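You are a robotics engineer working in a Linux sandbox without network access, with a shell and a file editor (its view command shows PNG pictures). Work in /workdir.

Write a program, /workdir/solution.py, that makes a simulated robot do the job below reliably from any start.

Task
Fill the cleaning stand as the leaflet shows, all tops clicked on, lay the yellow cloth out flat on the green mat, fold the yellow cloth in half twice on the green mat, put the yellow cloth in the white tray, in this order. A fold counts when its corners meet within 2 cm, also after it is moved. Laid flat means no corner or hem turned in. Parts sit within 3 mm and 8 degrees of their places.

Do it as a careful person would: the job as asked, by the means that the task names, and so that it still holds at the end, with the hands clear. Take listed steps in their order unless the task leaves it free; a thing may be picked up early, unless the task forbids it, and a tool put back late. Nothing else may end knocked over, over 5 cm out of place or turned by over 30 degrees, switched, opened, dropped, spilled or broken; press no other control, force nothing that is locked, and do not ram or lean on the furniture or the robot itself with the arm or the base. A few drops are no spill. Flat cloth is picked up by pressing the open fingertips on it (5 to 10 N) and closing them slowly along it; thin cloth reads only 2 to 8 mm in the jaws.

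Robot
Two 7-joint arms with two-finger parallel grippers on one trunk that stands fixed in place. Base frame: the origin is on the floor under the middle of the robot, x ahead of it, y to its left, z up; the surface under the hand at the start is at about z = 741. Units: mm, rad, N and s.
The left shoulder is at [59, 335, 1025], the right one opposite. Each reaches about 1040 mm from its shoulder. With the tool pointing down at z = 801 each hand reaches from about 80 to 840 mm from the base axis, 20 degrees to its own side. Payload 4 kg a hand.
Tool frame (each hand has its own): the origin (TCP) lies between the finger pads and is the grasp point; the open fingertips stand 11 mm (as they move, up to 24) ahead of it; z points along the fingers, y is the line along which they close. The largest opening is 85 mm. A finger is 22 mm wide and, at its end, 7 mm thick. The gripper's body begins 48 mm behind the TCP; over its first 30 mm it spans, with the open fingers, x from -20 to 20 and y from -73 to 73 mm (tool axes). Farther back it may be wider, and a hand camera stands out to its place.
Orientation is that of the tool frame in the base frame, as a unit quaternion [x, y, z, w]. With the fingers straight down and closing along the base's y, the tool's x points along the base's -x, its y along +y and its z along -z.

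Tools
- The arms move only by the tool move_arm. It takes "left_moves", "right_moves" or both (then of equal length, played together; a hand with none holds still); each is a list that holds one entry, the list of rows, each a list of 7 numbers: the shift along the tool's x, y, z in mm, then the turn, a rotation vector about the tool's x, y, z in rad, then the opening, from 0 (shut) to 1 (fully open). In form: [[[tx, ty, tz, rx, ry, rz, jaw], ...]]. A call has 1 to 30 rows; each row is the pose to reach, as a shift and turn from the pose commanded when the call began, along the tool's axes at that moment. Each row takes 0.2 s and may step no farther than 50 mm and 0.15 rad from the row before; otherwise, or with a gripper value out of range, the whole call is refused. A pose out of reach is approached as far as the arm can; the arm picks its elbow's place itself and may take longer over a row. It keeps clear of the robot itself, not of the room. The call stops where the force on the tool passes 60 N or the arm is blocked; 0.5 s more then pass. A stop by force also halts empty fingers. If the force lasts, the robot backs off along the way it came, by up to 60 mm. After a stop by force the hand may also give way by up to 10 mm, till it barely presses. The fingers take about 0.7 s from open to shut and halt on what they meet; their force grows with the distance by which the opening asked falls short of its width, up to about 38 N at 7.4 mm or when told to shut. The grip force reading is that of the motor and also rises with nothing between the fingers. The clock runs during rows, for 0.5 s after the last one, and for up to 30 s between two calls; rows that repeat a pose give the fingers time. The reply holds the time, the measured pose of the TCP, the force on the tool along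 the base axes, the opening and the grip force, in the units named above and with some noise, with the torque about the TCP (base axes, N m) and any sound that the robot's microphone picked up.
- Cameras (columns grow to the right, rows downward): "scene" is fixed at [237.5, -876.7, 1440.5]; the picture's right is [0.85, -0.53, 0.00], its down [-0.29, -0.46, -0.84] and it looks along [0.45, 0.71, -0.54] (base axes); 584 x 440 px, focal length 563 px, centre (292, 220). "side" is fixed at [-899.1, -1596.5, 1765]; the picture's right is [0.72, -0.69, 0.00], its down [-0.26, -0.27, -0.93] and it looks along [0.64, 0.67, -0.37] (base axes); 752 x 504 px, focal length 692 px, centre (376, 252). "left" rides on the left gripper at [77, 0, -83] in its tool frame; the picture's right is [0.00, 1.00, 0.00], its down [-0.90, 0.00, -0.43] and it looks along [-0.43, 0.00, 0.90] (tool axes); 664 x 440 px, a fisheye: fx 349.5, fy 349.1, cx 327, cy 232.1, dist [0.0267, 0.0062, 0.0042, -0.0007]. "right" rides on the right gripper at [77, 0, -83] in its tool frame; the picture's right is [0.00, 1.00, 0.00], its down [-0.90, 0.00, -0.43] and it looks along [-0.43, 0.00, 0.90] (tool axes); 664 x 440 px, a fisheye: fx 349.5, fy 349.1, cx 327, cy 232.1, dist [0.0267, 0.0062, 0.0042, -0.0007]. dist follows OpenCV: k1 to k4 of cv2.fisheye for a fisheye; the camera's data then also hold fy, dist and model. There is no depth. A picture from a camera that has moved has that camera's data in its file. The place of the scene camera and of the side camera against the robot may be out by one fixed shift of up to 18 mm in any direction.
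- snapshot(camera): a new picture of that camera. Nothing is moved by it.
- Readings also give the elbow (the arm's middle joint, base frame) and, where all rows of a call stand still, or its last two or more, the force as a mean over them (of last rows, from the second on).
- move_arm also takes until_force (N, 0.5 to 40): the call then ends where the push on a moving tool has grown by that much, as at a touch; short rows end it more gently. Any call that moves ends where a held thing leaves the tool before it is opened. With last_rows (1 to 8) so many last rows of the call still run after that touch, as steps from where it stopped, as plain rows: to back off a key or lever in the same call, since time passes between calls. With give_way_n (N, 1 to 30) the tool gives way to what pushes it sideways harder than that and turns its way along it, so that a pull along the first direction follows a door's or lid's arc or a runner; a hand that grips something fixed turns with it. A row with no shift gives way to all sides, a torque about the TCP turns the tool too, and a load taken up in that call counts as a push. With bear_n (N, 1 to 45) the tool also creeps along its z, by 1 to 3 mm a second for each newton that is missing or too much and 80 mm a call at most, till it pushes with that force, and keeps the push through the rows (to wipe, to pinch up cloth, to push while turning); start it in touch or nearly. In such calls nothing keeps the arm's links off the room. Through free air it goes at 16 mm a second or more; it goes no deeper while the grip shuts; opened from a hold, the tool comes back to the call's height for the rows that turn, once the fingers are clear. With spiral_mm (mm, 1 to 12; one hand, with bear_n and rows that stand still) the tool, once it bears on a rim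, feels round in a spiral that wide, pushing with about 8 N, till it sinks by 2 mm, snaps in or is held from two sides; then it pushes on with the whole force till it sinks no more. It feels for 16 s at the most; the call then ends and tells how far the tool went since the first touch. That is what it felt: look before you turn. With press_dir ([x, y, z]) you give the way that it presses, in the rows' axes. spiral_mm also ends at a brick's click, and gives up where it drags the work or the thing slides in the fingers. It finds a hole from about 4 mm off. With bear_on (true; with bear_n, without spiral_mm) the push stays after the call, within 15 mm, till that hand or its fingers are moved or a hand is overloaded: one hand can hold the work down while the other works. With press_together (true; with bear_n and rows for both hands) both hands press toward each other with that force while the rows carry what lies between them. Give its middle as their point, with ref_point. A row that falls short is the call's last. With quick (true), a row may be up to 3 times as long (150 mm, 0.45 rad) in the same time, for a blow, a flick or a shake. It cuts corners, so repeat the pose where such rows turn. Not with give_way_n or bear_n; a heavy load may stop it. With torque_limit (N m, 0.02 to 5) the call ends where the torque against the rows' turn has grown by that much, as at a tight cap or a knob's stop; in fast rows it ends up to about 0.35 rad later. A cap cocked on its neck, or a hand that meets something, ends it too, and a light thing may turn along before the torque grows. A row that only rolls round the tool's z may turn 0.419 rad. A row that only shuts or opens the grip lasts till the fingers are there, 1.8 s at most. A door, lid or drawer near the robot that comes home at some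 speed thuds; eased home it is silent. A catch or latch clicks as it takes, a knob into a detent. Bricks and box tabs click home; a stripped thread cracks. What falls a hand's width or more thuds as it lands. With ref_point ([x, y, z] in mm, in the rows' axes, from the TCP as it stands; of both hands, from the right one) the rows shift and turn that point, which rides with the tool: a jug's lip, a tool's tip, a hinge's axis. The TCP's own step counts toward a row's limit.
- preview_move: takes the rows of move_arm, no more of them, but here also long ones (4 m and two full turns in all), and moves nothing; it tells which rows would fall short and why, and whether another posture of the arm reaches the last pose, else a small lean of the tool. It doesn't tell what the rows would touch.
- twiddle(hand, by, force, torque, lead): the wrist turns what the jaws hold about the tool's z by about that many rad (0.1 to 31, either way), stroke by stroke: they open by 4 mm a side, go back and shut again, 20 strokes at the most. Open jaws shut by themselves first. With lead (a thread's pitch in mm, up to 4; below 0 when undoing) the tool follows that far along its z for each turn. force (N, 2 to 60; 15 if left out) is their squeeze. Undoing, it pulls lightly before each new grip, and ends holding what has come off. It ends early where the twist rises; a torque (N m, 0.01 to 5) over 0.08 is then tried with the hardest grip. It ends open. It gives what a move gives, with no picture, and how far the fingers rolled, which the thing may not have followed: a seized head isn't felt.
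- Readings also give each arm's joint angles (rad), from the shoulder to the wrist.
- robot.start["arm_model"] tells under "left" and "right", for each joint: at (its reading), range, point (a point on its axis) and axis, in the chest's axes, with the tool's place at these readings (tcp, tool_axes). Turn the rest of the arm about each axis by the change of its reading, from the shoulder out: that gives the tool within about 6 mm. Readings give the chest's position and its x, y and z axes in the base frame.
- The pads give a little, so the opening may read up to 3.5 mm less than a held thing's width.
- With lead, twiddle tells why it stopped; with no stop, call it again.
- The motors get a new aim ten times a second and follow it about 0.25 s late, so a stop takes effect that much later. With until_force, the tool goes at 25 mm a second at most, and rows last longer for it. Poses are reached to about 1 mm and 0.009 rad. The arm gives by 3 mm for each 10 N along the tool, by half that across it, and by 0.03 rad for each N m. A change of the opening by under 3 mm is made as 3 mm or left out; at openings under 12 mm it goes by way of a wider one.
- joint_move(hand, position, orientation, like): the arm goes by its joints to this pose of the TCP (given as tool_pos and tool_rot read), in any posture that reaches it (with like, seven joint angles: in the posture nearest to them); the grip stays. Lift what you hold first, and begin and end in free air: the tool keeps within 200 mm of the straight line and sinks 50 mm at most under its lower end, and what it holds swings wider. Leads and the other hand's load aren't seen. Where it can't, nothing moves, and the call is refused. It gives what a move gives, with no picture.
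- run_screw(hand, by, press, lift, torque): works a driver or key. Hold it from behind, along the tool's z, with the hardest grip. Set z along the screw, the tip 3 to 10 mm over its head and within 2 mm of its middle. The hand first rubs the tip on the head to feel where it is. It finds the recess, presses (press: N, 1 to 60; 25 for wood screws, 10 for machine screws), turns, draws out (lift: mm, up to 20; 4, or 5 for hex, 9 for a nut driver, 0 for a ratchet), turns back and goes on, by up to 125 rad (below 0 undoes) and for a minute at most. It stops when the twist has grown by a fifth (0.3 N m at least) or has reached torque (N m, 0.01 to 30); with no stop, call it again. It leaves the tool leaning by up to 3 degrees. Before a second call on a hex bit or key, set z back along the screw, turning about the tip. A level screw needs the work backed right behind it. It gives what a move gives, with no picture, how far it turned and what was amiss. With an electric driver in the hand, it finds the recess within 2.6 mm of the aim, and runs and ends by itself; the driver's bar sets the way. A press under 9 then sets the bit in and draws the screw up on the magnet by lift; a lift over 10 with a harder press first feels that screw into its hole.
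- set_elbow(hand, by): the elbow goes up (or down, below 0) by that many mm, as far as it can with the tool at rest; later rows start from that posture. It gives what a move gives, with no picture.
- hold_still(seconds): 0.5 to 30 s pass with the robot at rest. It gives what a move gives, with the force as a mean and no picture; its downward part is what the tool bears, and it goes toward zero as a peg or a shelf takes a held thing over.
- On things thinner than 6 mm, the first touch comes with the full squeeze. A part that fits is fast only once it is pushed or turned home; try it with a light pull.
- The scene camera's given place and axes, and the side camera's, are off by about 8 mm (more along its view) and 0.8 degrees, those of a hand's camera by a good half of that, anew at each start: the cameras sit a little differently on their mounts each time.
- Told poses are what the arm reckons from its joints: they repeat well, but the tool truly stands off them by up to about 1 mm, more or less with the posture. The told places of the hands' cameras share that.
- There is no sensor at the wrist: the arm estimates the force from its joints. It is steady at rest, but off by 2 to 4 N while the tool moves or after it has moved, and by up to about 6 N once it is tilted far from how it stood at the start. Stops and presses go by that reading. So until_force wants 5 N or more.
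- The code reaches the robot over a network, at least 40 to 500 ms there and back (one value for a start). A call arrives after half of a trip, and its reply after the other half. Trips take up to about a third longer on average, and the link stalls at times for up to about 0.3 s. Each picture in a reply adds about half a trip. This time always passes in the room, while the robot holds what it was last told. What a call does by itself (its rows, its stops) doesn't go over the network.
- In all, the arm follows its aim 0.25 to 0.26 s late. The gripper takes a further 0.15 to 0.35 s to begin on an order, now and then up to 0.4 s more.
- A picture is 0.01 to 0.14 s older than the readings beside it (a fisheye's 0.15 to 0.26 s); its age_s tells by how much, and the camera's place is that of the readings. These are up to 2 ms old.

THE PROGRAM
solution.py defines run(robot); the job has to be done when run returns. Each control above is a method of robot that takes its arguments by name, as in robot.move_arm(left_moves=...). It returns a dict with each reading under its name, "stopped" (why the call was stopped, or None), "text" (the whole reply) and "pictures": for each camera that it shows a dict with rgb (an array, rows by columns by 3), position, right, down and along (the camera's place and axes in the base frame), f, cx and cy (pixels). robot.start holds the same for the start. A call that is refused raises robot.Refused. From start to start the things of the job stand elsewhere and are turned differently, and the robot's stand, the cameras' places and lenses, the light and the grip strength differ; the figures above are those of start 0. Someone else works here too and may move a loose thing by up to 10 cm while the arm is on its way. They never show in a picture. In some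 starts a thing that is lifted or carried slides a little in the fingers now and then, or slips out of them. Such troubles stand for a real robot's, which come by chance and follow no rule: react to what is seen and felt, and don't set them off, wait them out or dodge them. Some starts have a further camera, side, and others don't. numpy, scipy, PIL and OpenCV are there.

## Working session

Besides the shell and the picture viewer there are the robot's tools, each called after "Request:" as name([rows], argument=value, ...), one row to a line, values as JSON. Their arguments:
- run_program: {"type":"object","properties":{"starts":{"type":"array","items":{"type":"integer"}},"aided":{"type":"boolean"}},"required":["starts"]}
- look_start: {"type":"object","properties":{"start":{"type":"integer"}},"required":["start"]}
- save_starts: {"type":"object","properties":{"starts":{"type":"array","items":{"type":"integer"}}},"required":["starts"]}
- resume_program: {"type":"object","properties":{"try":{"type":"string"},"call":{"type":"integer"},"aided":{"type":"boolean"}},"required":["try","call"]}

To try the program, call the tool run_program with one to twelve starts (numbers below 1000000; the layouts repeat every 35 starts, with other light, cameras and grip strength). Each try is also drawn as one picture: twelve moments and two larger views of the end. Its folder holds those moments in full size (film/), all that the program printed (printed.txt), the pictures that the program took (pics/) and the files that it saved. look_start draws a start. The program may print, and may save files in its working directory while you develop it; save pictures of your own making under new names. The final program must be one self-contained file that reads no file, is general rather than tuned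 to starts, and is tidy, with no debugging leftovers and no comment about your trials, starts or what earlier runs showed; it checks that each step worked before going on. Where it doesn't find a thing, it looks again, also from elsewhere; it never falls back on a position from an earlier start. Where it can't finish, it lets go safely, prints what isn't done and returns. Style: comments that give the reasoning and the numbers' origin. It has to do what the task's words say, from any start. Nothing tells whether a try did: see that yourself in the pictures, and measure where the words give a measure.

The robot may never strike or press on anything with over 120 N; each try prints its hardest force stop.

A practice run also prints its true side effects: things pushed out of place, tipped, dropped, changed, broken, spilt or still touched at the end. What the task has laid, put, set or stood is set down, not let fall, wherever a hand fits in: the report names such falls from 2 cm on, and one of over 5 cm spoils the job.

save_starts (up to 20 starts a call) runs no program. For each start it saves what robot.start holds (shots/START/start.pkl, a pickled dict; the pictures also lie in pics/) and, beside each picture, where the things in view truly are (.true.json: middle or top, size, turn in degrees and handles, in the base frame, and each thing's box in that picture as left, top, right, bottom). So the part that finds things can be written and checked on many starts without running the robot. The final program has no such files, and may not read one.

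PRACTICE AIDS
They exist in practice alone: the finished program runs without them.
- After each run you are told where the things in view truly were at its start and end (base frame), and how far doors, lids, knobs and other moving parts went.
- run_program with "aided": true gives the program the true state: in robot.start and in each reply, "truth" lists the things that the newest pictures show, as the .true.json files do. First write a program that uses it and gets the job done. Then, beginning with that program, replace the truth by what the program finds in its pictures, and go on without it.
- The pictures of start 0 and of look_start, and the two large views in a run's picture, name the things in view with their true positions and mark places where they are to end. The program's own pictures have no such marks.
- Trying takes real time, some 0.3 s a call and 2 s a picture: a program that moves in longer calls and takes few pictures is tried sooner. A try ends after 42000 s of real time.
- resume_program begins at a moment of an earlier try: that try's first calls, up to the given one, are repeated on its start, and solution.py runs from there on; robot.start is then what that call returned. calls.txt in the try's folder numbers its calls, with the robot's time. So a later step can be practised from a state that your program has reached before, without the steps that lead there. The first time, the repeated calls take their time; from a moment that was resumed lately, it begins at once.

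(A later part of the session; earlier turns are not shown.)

```bash
cd /workdir && cat dev/src/75_clothhands.py dev/src/90_main.py dev/e20.py
```

```text
# ---------------------------------------------------------------- handling cloth

SIDES = {"left": 1, "right": -1}
AHEAD, LEFT = heading(0), heading(np.pi / 2)
SIDEWAYS = 1.35  # the pitch of a hand that reaches for hanging cloth
LAYER = 0.9  # the cloth's thickness under a fingertip
THINNEST = 0.5  # empty jaws read less
TWO_LAYERS, EIGHT_LAYERS = 3.0, 5.0  # openings that hold them with about 3 and 13 N; crushed, they would pucker
PINCH = 50.0  # the fingers gather this much cloth; less gives no fold that they can hold


def park(rig, hand):
    rig.jaws[hand] = FULL_OPENING
    rig.swing_to(hand, [300, 300, 1030] if hand == "left" else [400, -450, 1030], tool_rot(0))


class ClothHands:
    """Pinches, carries and lays cloth. Places are those of the shut fingertips, and
    they and all yaws are in the mat's axes."""

    def __init__(self, rig, bench):
        self.rig, self.bench, self.mat = rig, bench, bench.mat
        self.holding = set()
        self.tray = None  # its middle and yaw

    def pose(self, tips, rot):
        """The tool's pose with the fingertips' lowest edge at the height of `tips`."""
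        return self.mat.to_base(tips) - tip_ahead(0) * rot[:, 2] + UP * (10 * abs(rot[2, 0]) + 7 * abs(rot[2, 1])), rot

    def tips(self, hand):
        pos, rot = self.rig.pose(hand)
        return (pos - self.pose(np.zeros(3), rot)[0]) @ self.mat.rot

    def yaw(self, hand):
        return yaw_and_lean(self.rig.rot(hand))[0] - self.mat.yaw

    def reaching(self, hand, tips, rot):
        """That pose, with the fingers tipped away from the shoulder as far as the reach demands."""
        arm = self.rig.arms[hand]
        axis = np.cross(heading(arm.outward(self.mat.to_base(tips))), UP)
        for lean in np.arange(0, 1.2, 0.02):
            pose = self.pose(tips, turn(axis * lean) @ rot)
            if arm.spare_reach(*pose) > 10 + min(tips[2] / 10, 20):
                break
        return pose

    def pinch_pose(self, hand, middle, yaws, rim_gap=40):
        """A pose with both fingertips on the cloth, at the first of these yaws that will do.
        For more reach the hand may only tip about the line along which it closes."""
        if abs(square_radius(middle, *self.tray) - TRAY / 2) < rim_gap:
            raise Trouble("the tray's rim is in the way")
        for tip, yaw in itertools.product((0, -0.1, 0.1, -0.2, 0.2, -0.3, 0.3, -0.45, 0.45), yaws):
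            pos, rot = self.pose(middle, pitched(self.mat.yaw + yaw, tip))
            if (self.bench.clearance((pos, rot), PINCH, self.bench.cloud()) > 5
                    and all(self.rig.can_work_at(hand, pos + height * UP, rot) for height in (0, 70))):
                return pos, rot
        raise Trouble("the cloth is out of reach")

    def see(self, place, whole=True, hand="right"):
        """Look down on the cloth; it is looked for all along the bench if it is not at `place`."""
        elsewhere = [(-30, -60, 0), (-60, -370, 0), (-60, 200, 0), (120, -250, 0)]
        for attempt in range(8):
            target = self.mat.to_base(place)
            pitch = np.interp(target[0], [760, 1000], [0.25, 0.8])  # far places can only be seen aslant
            view = self.rig.look_at(hand, target, 435 + 10 * attempt, pitched(self.mat.yaw, pitch), 0.23)
            try:
                patch = Patch(view, self.mat)
            except Trouble:
                place = elsewhere[attempt % 4]
                continue
            print('patch', patch.whole, '%.2f' % (patch.area / CLOTH ** 2), 'box', np.round(patch.box()[2:]), patch.side_lengths().round(), np.array([c.flaw for c in patch.four_corners()]).round(1)); CLOTH_(self.mat, snap=False) #DEV
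            if patch.whole or not whole:
                return patch
            place = patch.middle
        raise Trouble("the yellow cloth is not in view")

    def approach(self, patch, poses, seen_within, opening=PINCH):
        """Bring open hands over their poses, and see that the cloth has not been moved meanwhile."""
        rig, middle = self.rig, np.mean([pos for pos, _ in poses.values()], axis=0)
        for hand, (pos, rot) in sorted(poses.items(), reverse=True):
            rig.jaws[hand] = opening
            rig.swing_to(hand, pos + 160 * UP + 60 * unit(pos - middle), rot, ASIDE[hand] * (len(poses) > 1))
        rig.travel({hand: [(pos + 70 * UP, rot)] for hand, (pos, rot) in poses.items()})
        if seen_within and not all(patch.still_there(rig.look(hand), at_height(self.tips(hand), 0), seen_within)
                                   for hand in poses):
            raise Trouble("the cloth is no longer where it was")

    def touch(self, hand, pos, rot):
        self.rig.go(hand, pos + 30 * UP, rot)
        self.rig.feel(hand, pos - 24 * UP, rot, stride=5)
        print('felt', hand, self.tips(hand), 'pitch %.2f' % rot[2, 0]) #DEV

    def gather(self, poses):
        """Press the open fingertips on the cloth and close them slowly along it.
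        Of layers that lie flat on each other, this takes the top one alone."""
        rig = self.rig
        for hand, pose in poses.items():
            self.touch(hand, *pose)
        rig.fingers(poses, [PINCH, PINCH, *np.linspace(PINCH, 0, 15), 0, 0, 0], bear_n=7)
        print('pinched', *[(hand, rig.opening(hand), self.tips(hand)[2].round(1)) for hand in poses]); [rig.look(hand) for hand in poses] #DEV
        self.holding |= set(poses)
        self.check_hold()

    def pinch(self, patch, poses, seen_within=190):
        self.approach(patch, poses, seen_within)
        self.gather(poses)

    def pinch_corner(self, patch, corner, inward):
        """A pinch that takes all four layers of the folded cloth: one finger pins them down
        inside the corner, and the other, lower by their thickness, sweeps in along the mat."""
        rig, opening, way = self.rig, PINCH + 12, self.mat.rot @ inward
        pos, rot = self.pinch_pose("right", corner + (PINCH - opening / 2) * inward, [bearing(inward) - np.pi / 2], 32)

        def rolled(jaw):
            """The tool's axes at that opening, and the way from the pinning fingertip to the TCP."""
            axes = turn(np.cross(way, UP) * 4 * LAYER / max(jaw + 7, 26)) @ rot  # a fingertip is 7 mm thick
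            return axes, -axes @ [0, np.copysign(jaw / 2, way @ axes[:, 1]), tip_ahead(opening)]

        axes, arm = rolled(opening)
        pose = pos + tip_ahead(opening) * (rot - axes)[:, 2], axes
        self.approach(patch, {"right": pose}, 150, opening)
        self.touch("right", *pose)
        pin, jaws = rig.pos("right") - arm, np.pad(np.linspace(opening, EIGHT_LAYERS, 18), (2, 3), "edge")
        rig.send({"right": [(*rig.row_to("right", pin + rolled(jaw)[1], rolled(jaw)[0]), jaw) for jaw in jaws]}, bear_n=9)
        print('edge pinched', self.rig.opening('right'), self.tips('right'), corner + PINCH * inward); self.rig.look('right'); CLOTH_(self.mat, snap=False) #DEV
        self.holding.add("right")
        self.check_hold()

    def shut_on(self, hand):
        """Close the fingers without pressing on anything; tells whether they caught cloth."""
        jaw = self.rig.jaws[hand]
        self.rig.fingers([hand], [*np.linspace(jaw, 0, 8), 0, 0, 0])
        print('shut', hand, self.tips(hand), self.rig.opening(hand)); self.rig.look(hand) #DEV
        if self.rig.opening(hand) > THINNEST:
            self.holding.add(hand)
        else:
            self.rig.fingers([hand], [jaw])
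        return hand in self.holding

    def take_lowest_corner(self, hand, holder):
        """Take what hangs lowest from the other hand: that can only be a corner. The hand
        comes from the side with its camera underneath, which looks level at a pitch of 1.1."""
        rig, side, top, widths = self.rig, SIDES[hand], self.tips(holder), {}
        outward, yaw = side * self.mat.rot @ LEFT, self.mat.yaw + side * np.pi / 2
        rig.jaws[hand] = FULL_OPENING
        rig.swing_to(hand, self.mat.to_base(at_height(top, 265)) + 190 * outward, pitched(yaw, -1.1))
        # The corner has to hang edge on, or the fingers would only push it away.
        for spin in side * np.array([-1.6, -0.9, -0.2, 0.5]):
            self.carry({holder: [(top, spin, 0)] * 3})
            widths[spin] = np.ptp(hanging_tip([rig.look(hand)], self.mat, top, depth=0)[:, 0])
            if widths[spin] < 42:
                break
        self.carry({holder: [(top, min(widths, key=widths.get), 0)]})
        height, views = hanging_tip([rig.look(hand)], self.mat, top, depth=0)[:, 2].min(), []
        for x, y in ((-110, 150), (90, 150), (0, 130)):
            rig.go(hand, self.mat.to_base(at_height(top, height + 50) + x * AHEAD) + y * outward, within=10)
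            views.append(rig.look(hand))
        tip = hanging_tip(views, self.mat, top)
        grip = at_height(tip.mean(axis=0), max(tip[:, 2].min() + 26, 105))  # the camera stays off the bench
        print('lowest', hand, np.round(list(widths.values())), height, grip); CLOTH_(self.mat, 'hanging', False) #DEV
        rot = pitched(yaw, -SIDEWAYS)
        pos = self.mat.to_base(grip) - 5 * rot[:, 2]
        rig.jaws[hand] = 70
        rig.travel({hand: [(pos + 90 * outward, rot), (pos, rot)]}, stride=15)
        if not self.shut_on(hand):
            rig.go(hand, pos + 140 * outward, within=10)
        return hand in self.holding

    def hand_over(self, hand):
        """The other hand hangs the cloth up, this one takes its lowest corner, and the two come level."""
        holder, side = min(set(HANDS) - {hand}), SIDES[hand]
        if hand in self.holding:
            self.release([hand])
        self.carry({holder: [(at_height(self.mat.to_local([530, -15 - 115 * side, 0]), 480), -side * np.pi / 2, 0)]})
        if not any(self.take_lowest_corner(hand, holder) for _ in range(3)):
            raise Trouble("the fingers miss the hanging corner")
        middle, half, _ = self.grips()
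        angles = np.linspace(0.3, np.pi / 2, 5)
        spokes = [(half - 8) * (side * np.sin(angle) * LEFT - np.cos(angle) * UP) for angle in angles]
        least_pitch = 0.7 * (half < 100)  # upright, the hands can't come closer than 170 mm
        print('chord', 2 * half) #DEV
        self.carry({hand: [(middle + spoke, side * np.pi / 2, -max(SIDEWAYS * np.cos(angle), least_pitch))
                           for spoke, angle in zip(spokes, angles)],
                    holder: [(middle - spoke, yaw, 0)
                             for spoke, yaw in zip(spokes, np.linspace(self.yaw(holder), -side * np.pi / 2, 5))]})

    def check_hold(self):
        if any(self.rig.opening(hand) < THINNEST or self.rig.state[hand + "_gripper_force"] < 0.6 for hand in self.holding):
            raise Trouble("the cloth is not in the fingers")

    def carry(self, paths, stride=30):
        """Move the hands together, each through its list of (tips, yaw, pitch)."""
        self.rig.travel({hand: [self.reaching(hand, tips, pitched(self.mat.yaw + yaw, pitch)) for tips, yaw, pitch in path]
                         for hand, path in paths.items()}, within=8, stride=stride)
        self.check_hold()

    def grips(self):
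        """The middle between the hands that hold, half their distance, and the yaw that they face."""
        left, right = (self.tips(hand if hand in self.holding else min(self.holding)) for hand in HANDS)
        return (left + right) / 2, norm(left - right) / 2, bearing(across(right - left))

    def carry_abreast(self, path, half, stride=30):
        """Both hands, 2 * half apart, take their middle through a list of (place, yaw)."""
        paths = {}
        for hand, side in SIDES.items():
            askew = wrap(self.yaw(hand) - self.grips()[2])  # on the way, the pads come in line with the cloth
            turns = np.linspace(askew, np.copysign(np.pi / 2, askew), len(path))
            paths[hand] = [(place + side * half * across(heading(yaw)), yaw + own, 0) for (place, yaw), own in zip(path, turns)]
        self.carry(paths, stride)

    def widen(self, half):
        """Draw the hands apart till they are 2 * half apart, or the cloth is taut."""
        _, apart, yaw = self.grips()

        def routes(run):
            return {hand: [(self.rig.pos(hand) + side * run * across(heading(self.mat.yaw + yaw)), self.rig.rot(hand))]
                    for hand, side in SIDES.items()}

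        if half > apart + 3 and self.rig.play(routes(half - apart), stride=3, until_force=7):
            self.rig.travel(routes(-6), within=8)
        print('widen', half, apart, self.grips()[1]) #DEV
        self.check_hold()

    def release(self, hands, opening=45):
        self.holding -= set(hands)
        self.rig.fingers(hands, [15, opening, opening])
        self.lift(hands)

    def lift(self, hands):
        """Draw the fingers back along themselves, then rise clear of all that stands on the bench."""
        routes = {}
        for hand in hands:
            pos, rot = self.rig.pose(hand)
            pos = pos - 45 * rot[:, 2]
            routes[hand] = [(self.rig.arms[hand].within_reach(own, rot), rot)
                            for own in (pos, at_height(pos, max(pos[2], self.mat.centre[2] + 195)))]
        if self.rig.play(routes, stride=30):  # the robot also stops where cloth parts from open fingers
            self.rig.travel({hand: own[-1:] for hand, own in routes.items()}, within=60, stride=30)

    def slide(self, ways, moves, spin=0.0, **options):
        """Move hands from where they are, each along its way and turning by `spin`, through (run, rise, opening)."""
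        self.holding = set()
        self.rig.send({hand: [(*[run * self.mat.rot @ way + rise * UP, run * spin * UP] @ self.rig.rot(hand), jaw)
                              for run, rise, jaw in moves] for hand, way in ways.items()}, **options)
        print('slid', *[(self.tips(h).round(), self.rig.force(h)) for h in ways], self.rig.state['stopped']) #DEV
        self.lift(ways)

    def keep_one_hold(self):
        """After a mishap: one hand keeps what it has, and the other gets clear. Tells whether one had anything."""
        keepers = [hand for hand in sorted(self.holding) if self.rig.opening(hand) > THINNEST]
        if keepers:
            other = min(set(HANDS) - {keepers[0]})
            self.release([other])
            park(self.rig, other)
        return bool(keepers)

    def let_go(self):
        """After a mishap: set the cloth down if it still hangs from a hand, and get both hands clear."""
        rig = self.rig
        keepers = [hand for hand in HANDS if rig.jaws[hand] == 0 and rig.opening(hand) > THINNEST
                   and (self.tips(hand)[2] > 130 or self.tips(hand)[0] < BENCH_FRONT + 40)][-1:]
        self.holding = set()
        for hand in sorted(HANDS, key=keepers.count):
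            with contextlib.suppress(Trouble):
                if hand in keepers:
                    spot = np.array([-60, 60 * SIDES[hand] - 60, 0])
                    rig.play({hand: [(rig.pos(hand) + max(200 - self.tips(hand)[2], 0) * UP, rig.rot(hand))]})
                    rig.swing_to(hand, *self.pose(at_height(spot, 250), pitched(self.mat.yaw + SIDES[hand], 0)))
                    self.carry({hand: [(at_height(spot, 50), SIDES[hand], 0)]})
            with contextlib.suppress(Trouble):
                self.release([hand])
            if keepers:
                park(rig, hand)
        for hand in sorted(HANDS, key=lambda hand: rig.pos(hand)[0]):
            park(rig, hand)


def laying_path(end, way, hang, drag):
    """Places through which cloth that hangs that far down is laid out behind the hands.
    The start is shallow, so that the hem is dragged out by `drag` mm rather than tucked under."""
    start = at_height(end - way * (hang - end[2] + drag), hang + 15)
    return [start + 40 * UP, start, start + way * (drag + 50) - 60 * UP, end]

# ---------------------------------------------------------------- the whole job

def survey_mat(rig, x, y):
    """Look for the mat round that place, and calibrate both hand cameras on it from several sides."""
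    bench_z = 741.0  # as given; the fit finds the true height
    park(rig, "right")
    mat = rough_mat([rig.look_at("left", np.array([x, y, bench_z]), 420, pitched(-0.6, 0.3))], bench_z)
    views = []
    for hand, side in (("left", 1), ("right", -1)):
        for distance, yaw, lean in ((370, -2.2, 0.2), (290, -1.2, 0.35), (390, 0, 0.1), (250, 0, 0.4), (330, 1.2, 0.1)):
            target = mat.centre + [-40, 50 * side, 0]
            out = rig.arms[hand].outward(target)
            views.append(rig.look_at(hand, target, distance, tool_rot(out + side * yaw, lean * heading(out))))
            mat = rough_mat(views, bench_z) if len(views) > 2 else mat
        park(rig, hand)
    mat, rig.mounts = calibrate(views, mat)
    rig.wall_y = min(mat.to_base([x, WALL, 0])[1] for x in (-450, -150))
    # The left hand does the fine work: close views of one edge pin its camera down at that range.
    edge = mat.to_base([-mat.half, 0, 0])
    for yaw in (2.0, 0.0, -2.0):
        rig.swing_to("left", edge + 170 * UP, tool_rot(rig.arms["left"].outward(edge) + yaw))
        rig.go("left", edge + 65 * UP)
        views.append(rig.look("left"))
        rig.go("left", edge + 170 * UP, within=10)
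    mat, rig.mounts = calibrate(views, mat)
    print('mat', mat.centre, np.degrees(mat.yaw), mat.half * 2, *[m * [1, 1, 1, 57, 57, 57, 100] for m in rig.mounts.values()], np.median(abs(calibrate.fit.fun))); SAVE(mat, rig.mounts) #DEV
    return mat


def find_mat(rig):
    """First straight ahead, then elsewhere on the bench."""
    for x, y in ((600, 0), (620, 200), (600, -180), (760, 60)):
        with contextlib.suppress(Trouble):
            return survey_mat(rig, x, y)
    raise Trouble("the green mat is not in view")


def run(robot):
    rig = Rig(robot)
    to_do = ["fill the cleaning stand", "spread, fold and put away the yellow cloth"]
    try:
        bench = Bench(find_mat(rig))
        Fitter(rig, bench).fill()
        to_do.pop(0)
        print('STAND DONE') #DEV
        Folder(rig, bench).finish()
        print("Done.")
    except Trouble as trouble:
        print(f"Not done: {'; '.join(to_do)}. Reason: {trouble}.")
    for hand in HANDS:
        with contextlib.suppress(Trouble):
            park(rig, hand)
TIME_LIMIT=1750
def main(robot): final_run(robot)
```

```bash
cd /workdir && cat dev/src/70_clothsight.py
```

```text
# ---------------------------------------------------------------- seeing the cloth

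CLOTH = 297.0  # its side when it lies relaxed; it can be pushed together by some per cent
TRAY, TRAY_RIM = 212.0, 23.0  # the side of the tray's rim, and its height over the mat


def yellowness(view):
    """From -1 to 1, and 0 half way across the cloth's edge."""
    red, green_part, blue = cv2.split(cv2.GaussianBlur(view.colour, (0, 0), 0.7))
    return np.clip(4 * ((np.minimum(red, green_part) - blue) / (green_part + 0.03) - 0.31), -1, 1)


def across(direction):
    return np.cross(UP, direction)


def square_radius(points, middle, yaw):
    """Half the side of the least square with that middle and yaw that holds the points."""
    return np.abs(((points - middle) @ turn(yaw * UP))[..., :2]).max()


def line_through(points):
    """The best straight line: a point, its direction from first to last, and the worst miss."""
    middle = points.mean(axis=0)
    direction = np.linalg.svd(points - middle, full_matrices=False)[2][0]
    direction *= np.sign(direction @ (points[-1] - points[0]))
    return middle, direction, np.abs((points - middle) @ across(direction)).max()


def hanging_tip(views, mat, top, depth=130):
    """The lowest 30 mm of the cloth that hangs from `top`, as those points (mat's axes) within
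    `depth` of it along y that every view shows yellow, or all but one in which a finger hides them."""
    points = at_height(top, 0) + np.mgrid[-130:131:3, -depth:depth + 1:3, 50:int(top[2]) - 70:2].reshape(3, -1).T
    hidden = np.zeros(len(points))
    for view in views:
        pixels = np.rint(view.project(mat.to_base(points))).astype(int)
        inside = view.inside(pixels)
        columns, rows = pixels[inside].T
        fingers = view.own_fingers()
        yellow = ndimage.binary_dilation(yellowness(view) > -0.25, iterations=2)  # edge on, the tip is very thin
        cloth = np.any([fingers, *blobs(yellow | fingers, 2000)], axis=0)
        hidden = hidden[inside] + fingers[rows, columns]
        keep = cloth[rows, columns] & (hidden < len(views) / 2)
        points, hidden = points[inside][keep], hidden[keep]
    if len(points) < 30:
        raise Trouble("the cloth does not hang from the hand")
    lowest = points[np.argmin(points[:, 2] + 10 * hidden)]
    return points[(np.abs(points - lowest) <= [40, 40, 30]).all(axis=1)]


def search_tray(views, mat):
    """The middle of the tray and the yaw of its sides (mat's axes), from its rim: a thin bright square."""
    pitch = 1.5
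    x, y = np.meshgrid(np.arange(-100, 520, pitch), np.arange(-600, -30, pitch))
    grid = np.dstack([x, y, np.full_like(x, TRAY_RIM)])
    ridges = [cv2.morphologyEx(np.log(view.value + 0.05), cv2.MORPH_TOPHAT, disc(3)) for view in views]
    ridge = seen_from_above(views, [np.minimum(own / 0.08, 1) for own in ridges],
                            [view.own_fingers() for view in views], mat.to_base(grid))
    best = (0.0, None, None)
    for yaw in np.arange(-np.pi / 4, np.pi / 4, 0.02):
        corners = 110 + ring(TRAY / np.sqrt(2) / pitch, 4) @ turn(UP * (yaw + np.pi / 4)).T
        square = cv2.polylines(np.zeros((221, 221), np.float32), [np.rint(corners[:, :2]).astype(np.int32)], True, 1.0)
        match = cv2.filter2D(ridge, -1, square / square.sum(), borderType=cv2.BORDER_CONSTANT)
        if match.max() > best[0]:
            best = (match.max(), at_height(grid.reshape(-1, 3)[np.argmax(match)], 0), yaw)
    print('tray', best, mat.to_base(best[1]), np.degrees(best[2] + mat.yaw)) #DEV
    return best[1:] if best[0] > 0.4 else None  # that share of the rim has to show


class Corner:
    """Where two stretches of an outline meet; both run away from there in steps of 1 mm."""

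    def __init__(self, stretches):
        (a, first, bend_a), (b, second, bend_b) = (line_through(own[8:48]) for own in stretches)
        self.edges, self.inward = (first, second), unit(first + second)
        self.angle = wrap(bearing(second) - bearing(first))
        self.point = a + first * ((b - a) @ across(second)) / min(first @ across(second), -0.3)
        self.tip = stretches[0][0]
        # Below 1 for a corner of the cloth that lies open: square, sharp, and with straight edges.
        self.flaw = max(abs(self.angle - np.pi / 2) / 0.3, norm(self.point - self.tip) / 8.5, max(bend_a, bend_b) / 2.4)


class Patch:
    """The cloth as one view from above shows it, in the mat's axes."""

    def __init__(self, view, mat):
        x, y = np.meshgrid(np.arange(BENCH_FRONT - 60, 460), np.arange(-680, BENCH_LEFT))
        self.view, self.mat, self.grid = view, mat, np.dstack([x, y, np.zeros_like(x)])
        yellow, known = self.yellow_in(view)
        if not (found := blobs(yellow, 4000)):
            raise Trouble("the yellow cloth is not in view")
        self.mask = ndimage.binary_fill_holes(found[0])
        self.whole = known[ndimage.binary_dilation(self.mask, iterations=3)].all()
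        self.points = self.grid[self.mask]
        self.area, self.middle = len(self.points), self.points.mean(axis=0)
        # The outline runs anticlockwise in even steps of 1 mm.
        rim = ndimage.gaussian_filter1d(outline(self.mask)[::-1], 1.0, axis=0, mode="wrap") + self.grid[0, 0, :2]
        walked = np.cumsum(np.linalg.norm(rim - np.roll(rim, 1, axis=0), axis=1))
        steps = np.arange(walked[-1])
        self.outline = np.column_stack([*(np.interp(steps, walked, axis) for axis in rim.T), 0 * steps])
        self.corners = sorted(map(self.corner_at, self.bends()), key=lambda corner: corner.flaw)

    def yellow_in(self, view):
        """Which points of the grid are yellow in that view, and which it shows at all.
        The sheen on a ridge is pale, so thin slits are closed."""
        pixels = view.project(self.mat.to_base(self.grid + 1.5 * UP))
        known = view.inside(pixels) & (sample(view.own_fingers().astype(np.float32), pixels) < 0.5)
        yellow = known & (sample(yellowness(view), pixels) > 0)
        return cv2.morphologyEx(yellow.astype(np.uint8), cv2.MORPH_CLOSE, disc(4)) > 0, known

    def still_there(self, view, point, radius):
        """Whether a close view shows the outline round that point where it was, within some 10 mm."""
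        yellow, known = self.yellow_in(view)
        known &= np.linalg.norm(self.grid - point, axis=2) < radius
        rim = self.mask & ~ndimage.binary_erosion(self.mask)
        print('still', np.sum(known & (yellow != self.mask)) / max(np.sum(known & rim), 1), np.sum(known & rim)) #DEV
        return np.sum(known & (yellow != self.mask)) <= 10 * np.sum(known & rim)

    def bends(self):
        """The steps at which the outline turns left sharply."""
        ahead, behind = np.roll(self.outline, -12, axis=0) - self.outline, self.outline - np.roll(self.outline, 12, axis=0)
        turning = np.arctan2(np.cross(behind, ahead)[:, 2], np.sum(behind * ahead, axis=1))
        return np.flatnonzero((turning > 0.6) & (turning == ndimage.maximum_filter1d(turning, 31, mode="wrap")))

    def corner_at(self, step):
        reach = np.arange(min(int(CLOTH), len(self.outline) // 2))
        return Corner([self.outline[(step + way * reach) % len(self.outline)] for way in (1, -1)])

    def farthest(self, direction):
        """The corner, good or bad, that lies farthest that way."""
        return max(self.corners or [self.corner_at(np.argmax(self.outline @ direction))],
                   key=lambda corner: corner.tip @ direction)

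    def inward(self, point, radius=45):
        return unit(self.points[np.linalg.norm(self.points - point, axis=1) < radius].mean(axis=0) - point)

    def next_corner(self, held):
        """Of the corners on the robot's side, the outermost as seen from the held one at the left.
        No cloth lies beyond the line between the two, where it would stay draped over it."""
        far = [corner for corner in self.corners if norm(corner.tip - at_height(held, 0)) > 130]
        return min(far or [self.farthest(-LEFT)], key=lambda corner: bearing(across(corner.tip - held)))

    def true_edges(self):
        """Pairs of open corners with a whole side between them; seen from outside, the left one first."""
        pairs = itertools.permutations([corner for corner in self.corners if corner.flaw < 1], 2)
        return [(left.point, right.point) for left, right in pairs
                if 0.88 * CLOTH < norm(side := right.point - left.point) < 1.05 * CLOTH
                and min(left.edges[0] @ side, -right.edges[1] @ side) > 0.95 * norm(side)]

    def shadows(self):
        """Where narrow shadows lie; smooth cloth has none."""
        light = sample(np.log(self.view.value + 0.05), self.view.project(self.mat.to_base(self.grid)))
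        return cv2.morphologyEx(cv2.GaussianBlur(light, (0, 0), 1.5), cv2.MORPH_BLACKHAT, disc(7)) > 0.08

    def creases(self):
        """The area of those shadows, well inside the outline."""
        return np.sum(self.shadows() & (ndimage.distance_transform_edt(self.mask) > 20))

    def inner(self, depth):
        """The points that lie that far inside the outline."""
        return self.grid[ndimage.distance_transform_edt(self.mask) > depth]

    def smooth_place(self):
        """As far out as smooth cloth leaves room for a pinch; and the radius of the largest smooth circle."""
        room = ndimage.distance_transform_edt(self.mask & ~self.shadows())[self.mask]
        worth = np.minimum(room, 42) + 0.01 * np.linalg.norm(self.points - self.middle, axis=1)
        return self.points[np.argmax(worth)], room.max()

    def is_flat(self):
        """Four true corners and the full size: no corner or hem is turned in."""
        return (max(corner.flaw for corner in self.four_corners()) < 1
                and self.side_lengths().min() > 0.96 * CLOTH and self.area > 0.95 * CLOTH ** 2)

    def is_rectangle(self, length, width, less=10, more=14, share=0.88):
        """Whether it fills a rectangle of about that size. Edges that miss each other by
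        20 mm in a fold add 10 mm to the length, and the fold's bulge adds about 4 more."""
        _, _, *size = self.box()
        excess = np.array(size) - [length, width]
        print('rectangle?', excess, self.area / np.prod(size), self.creases()) #DEV
        return -less < excess.min() and excess.max() < more and self.area > share * np.prod(size)

    def box(self):
        """The least rectangle round the cloth: its middle, the direction of the axis that
        points most nearly at the robot, and its length that way and across."""
        (x, y), _, degrees = cv2.minAreaRect(self.outline[:, :2].astype(np.float32))
        way = -heading(wrap(4 * np.radians(degrees)) / 4)
        return np.array([x, y, 0.0]), way, np.ptp(self.outline @ way), np.ptp(self.outline @ across(way))

    def four_corners(self):
        """Of a roughly rectangular cloth, anticlockwise from the near left one."""
        way = self.box()[1]
        return [self.farthest(heading(bearing(way) + (k - 0.5) * np.pi / 2)) for k in range(4)]

    def side_lengths(self):
        """The near, right, far and left side."""
        points = np.array([corner.point for corner in self.four_corners()])
        return np.linalg.norm(np.roll(points, -1, axis=0) - points, axis=1)
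```

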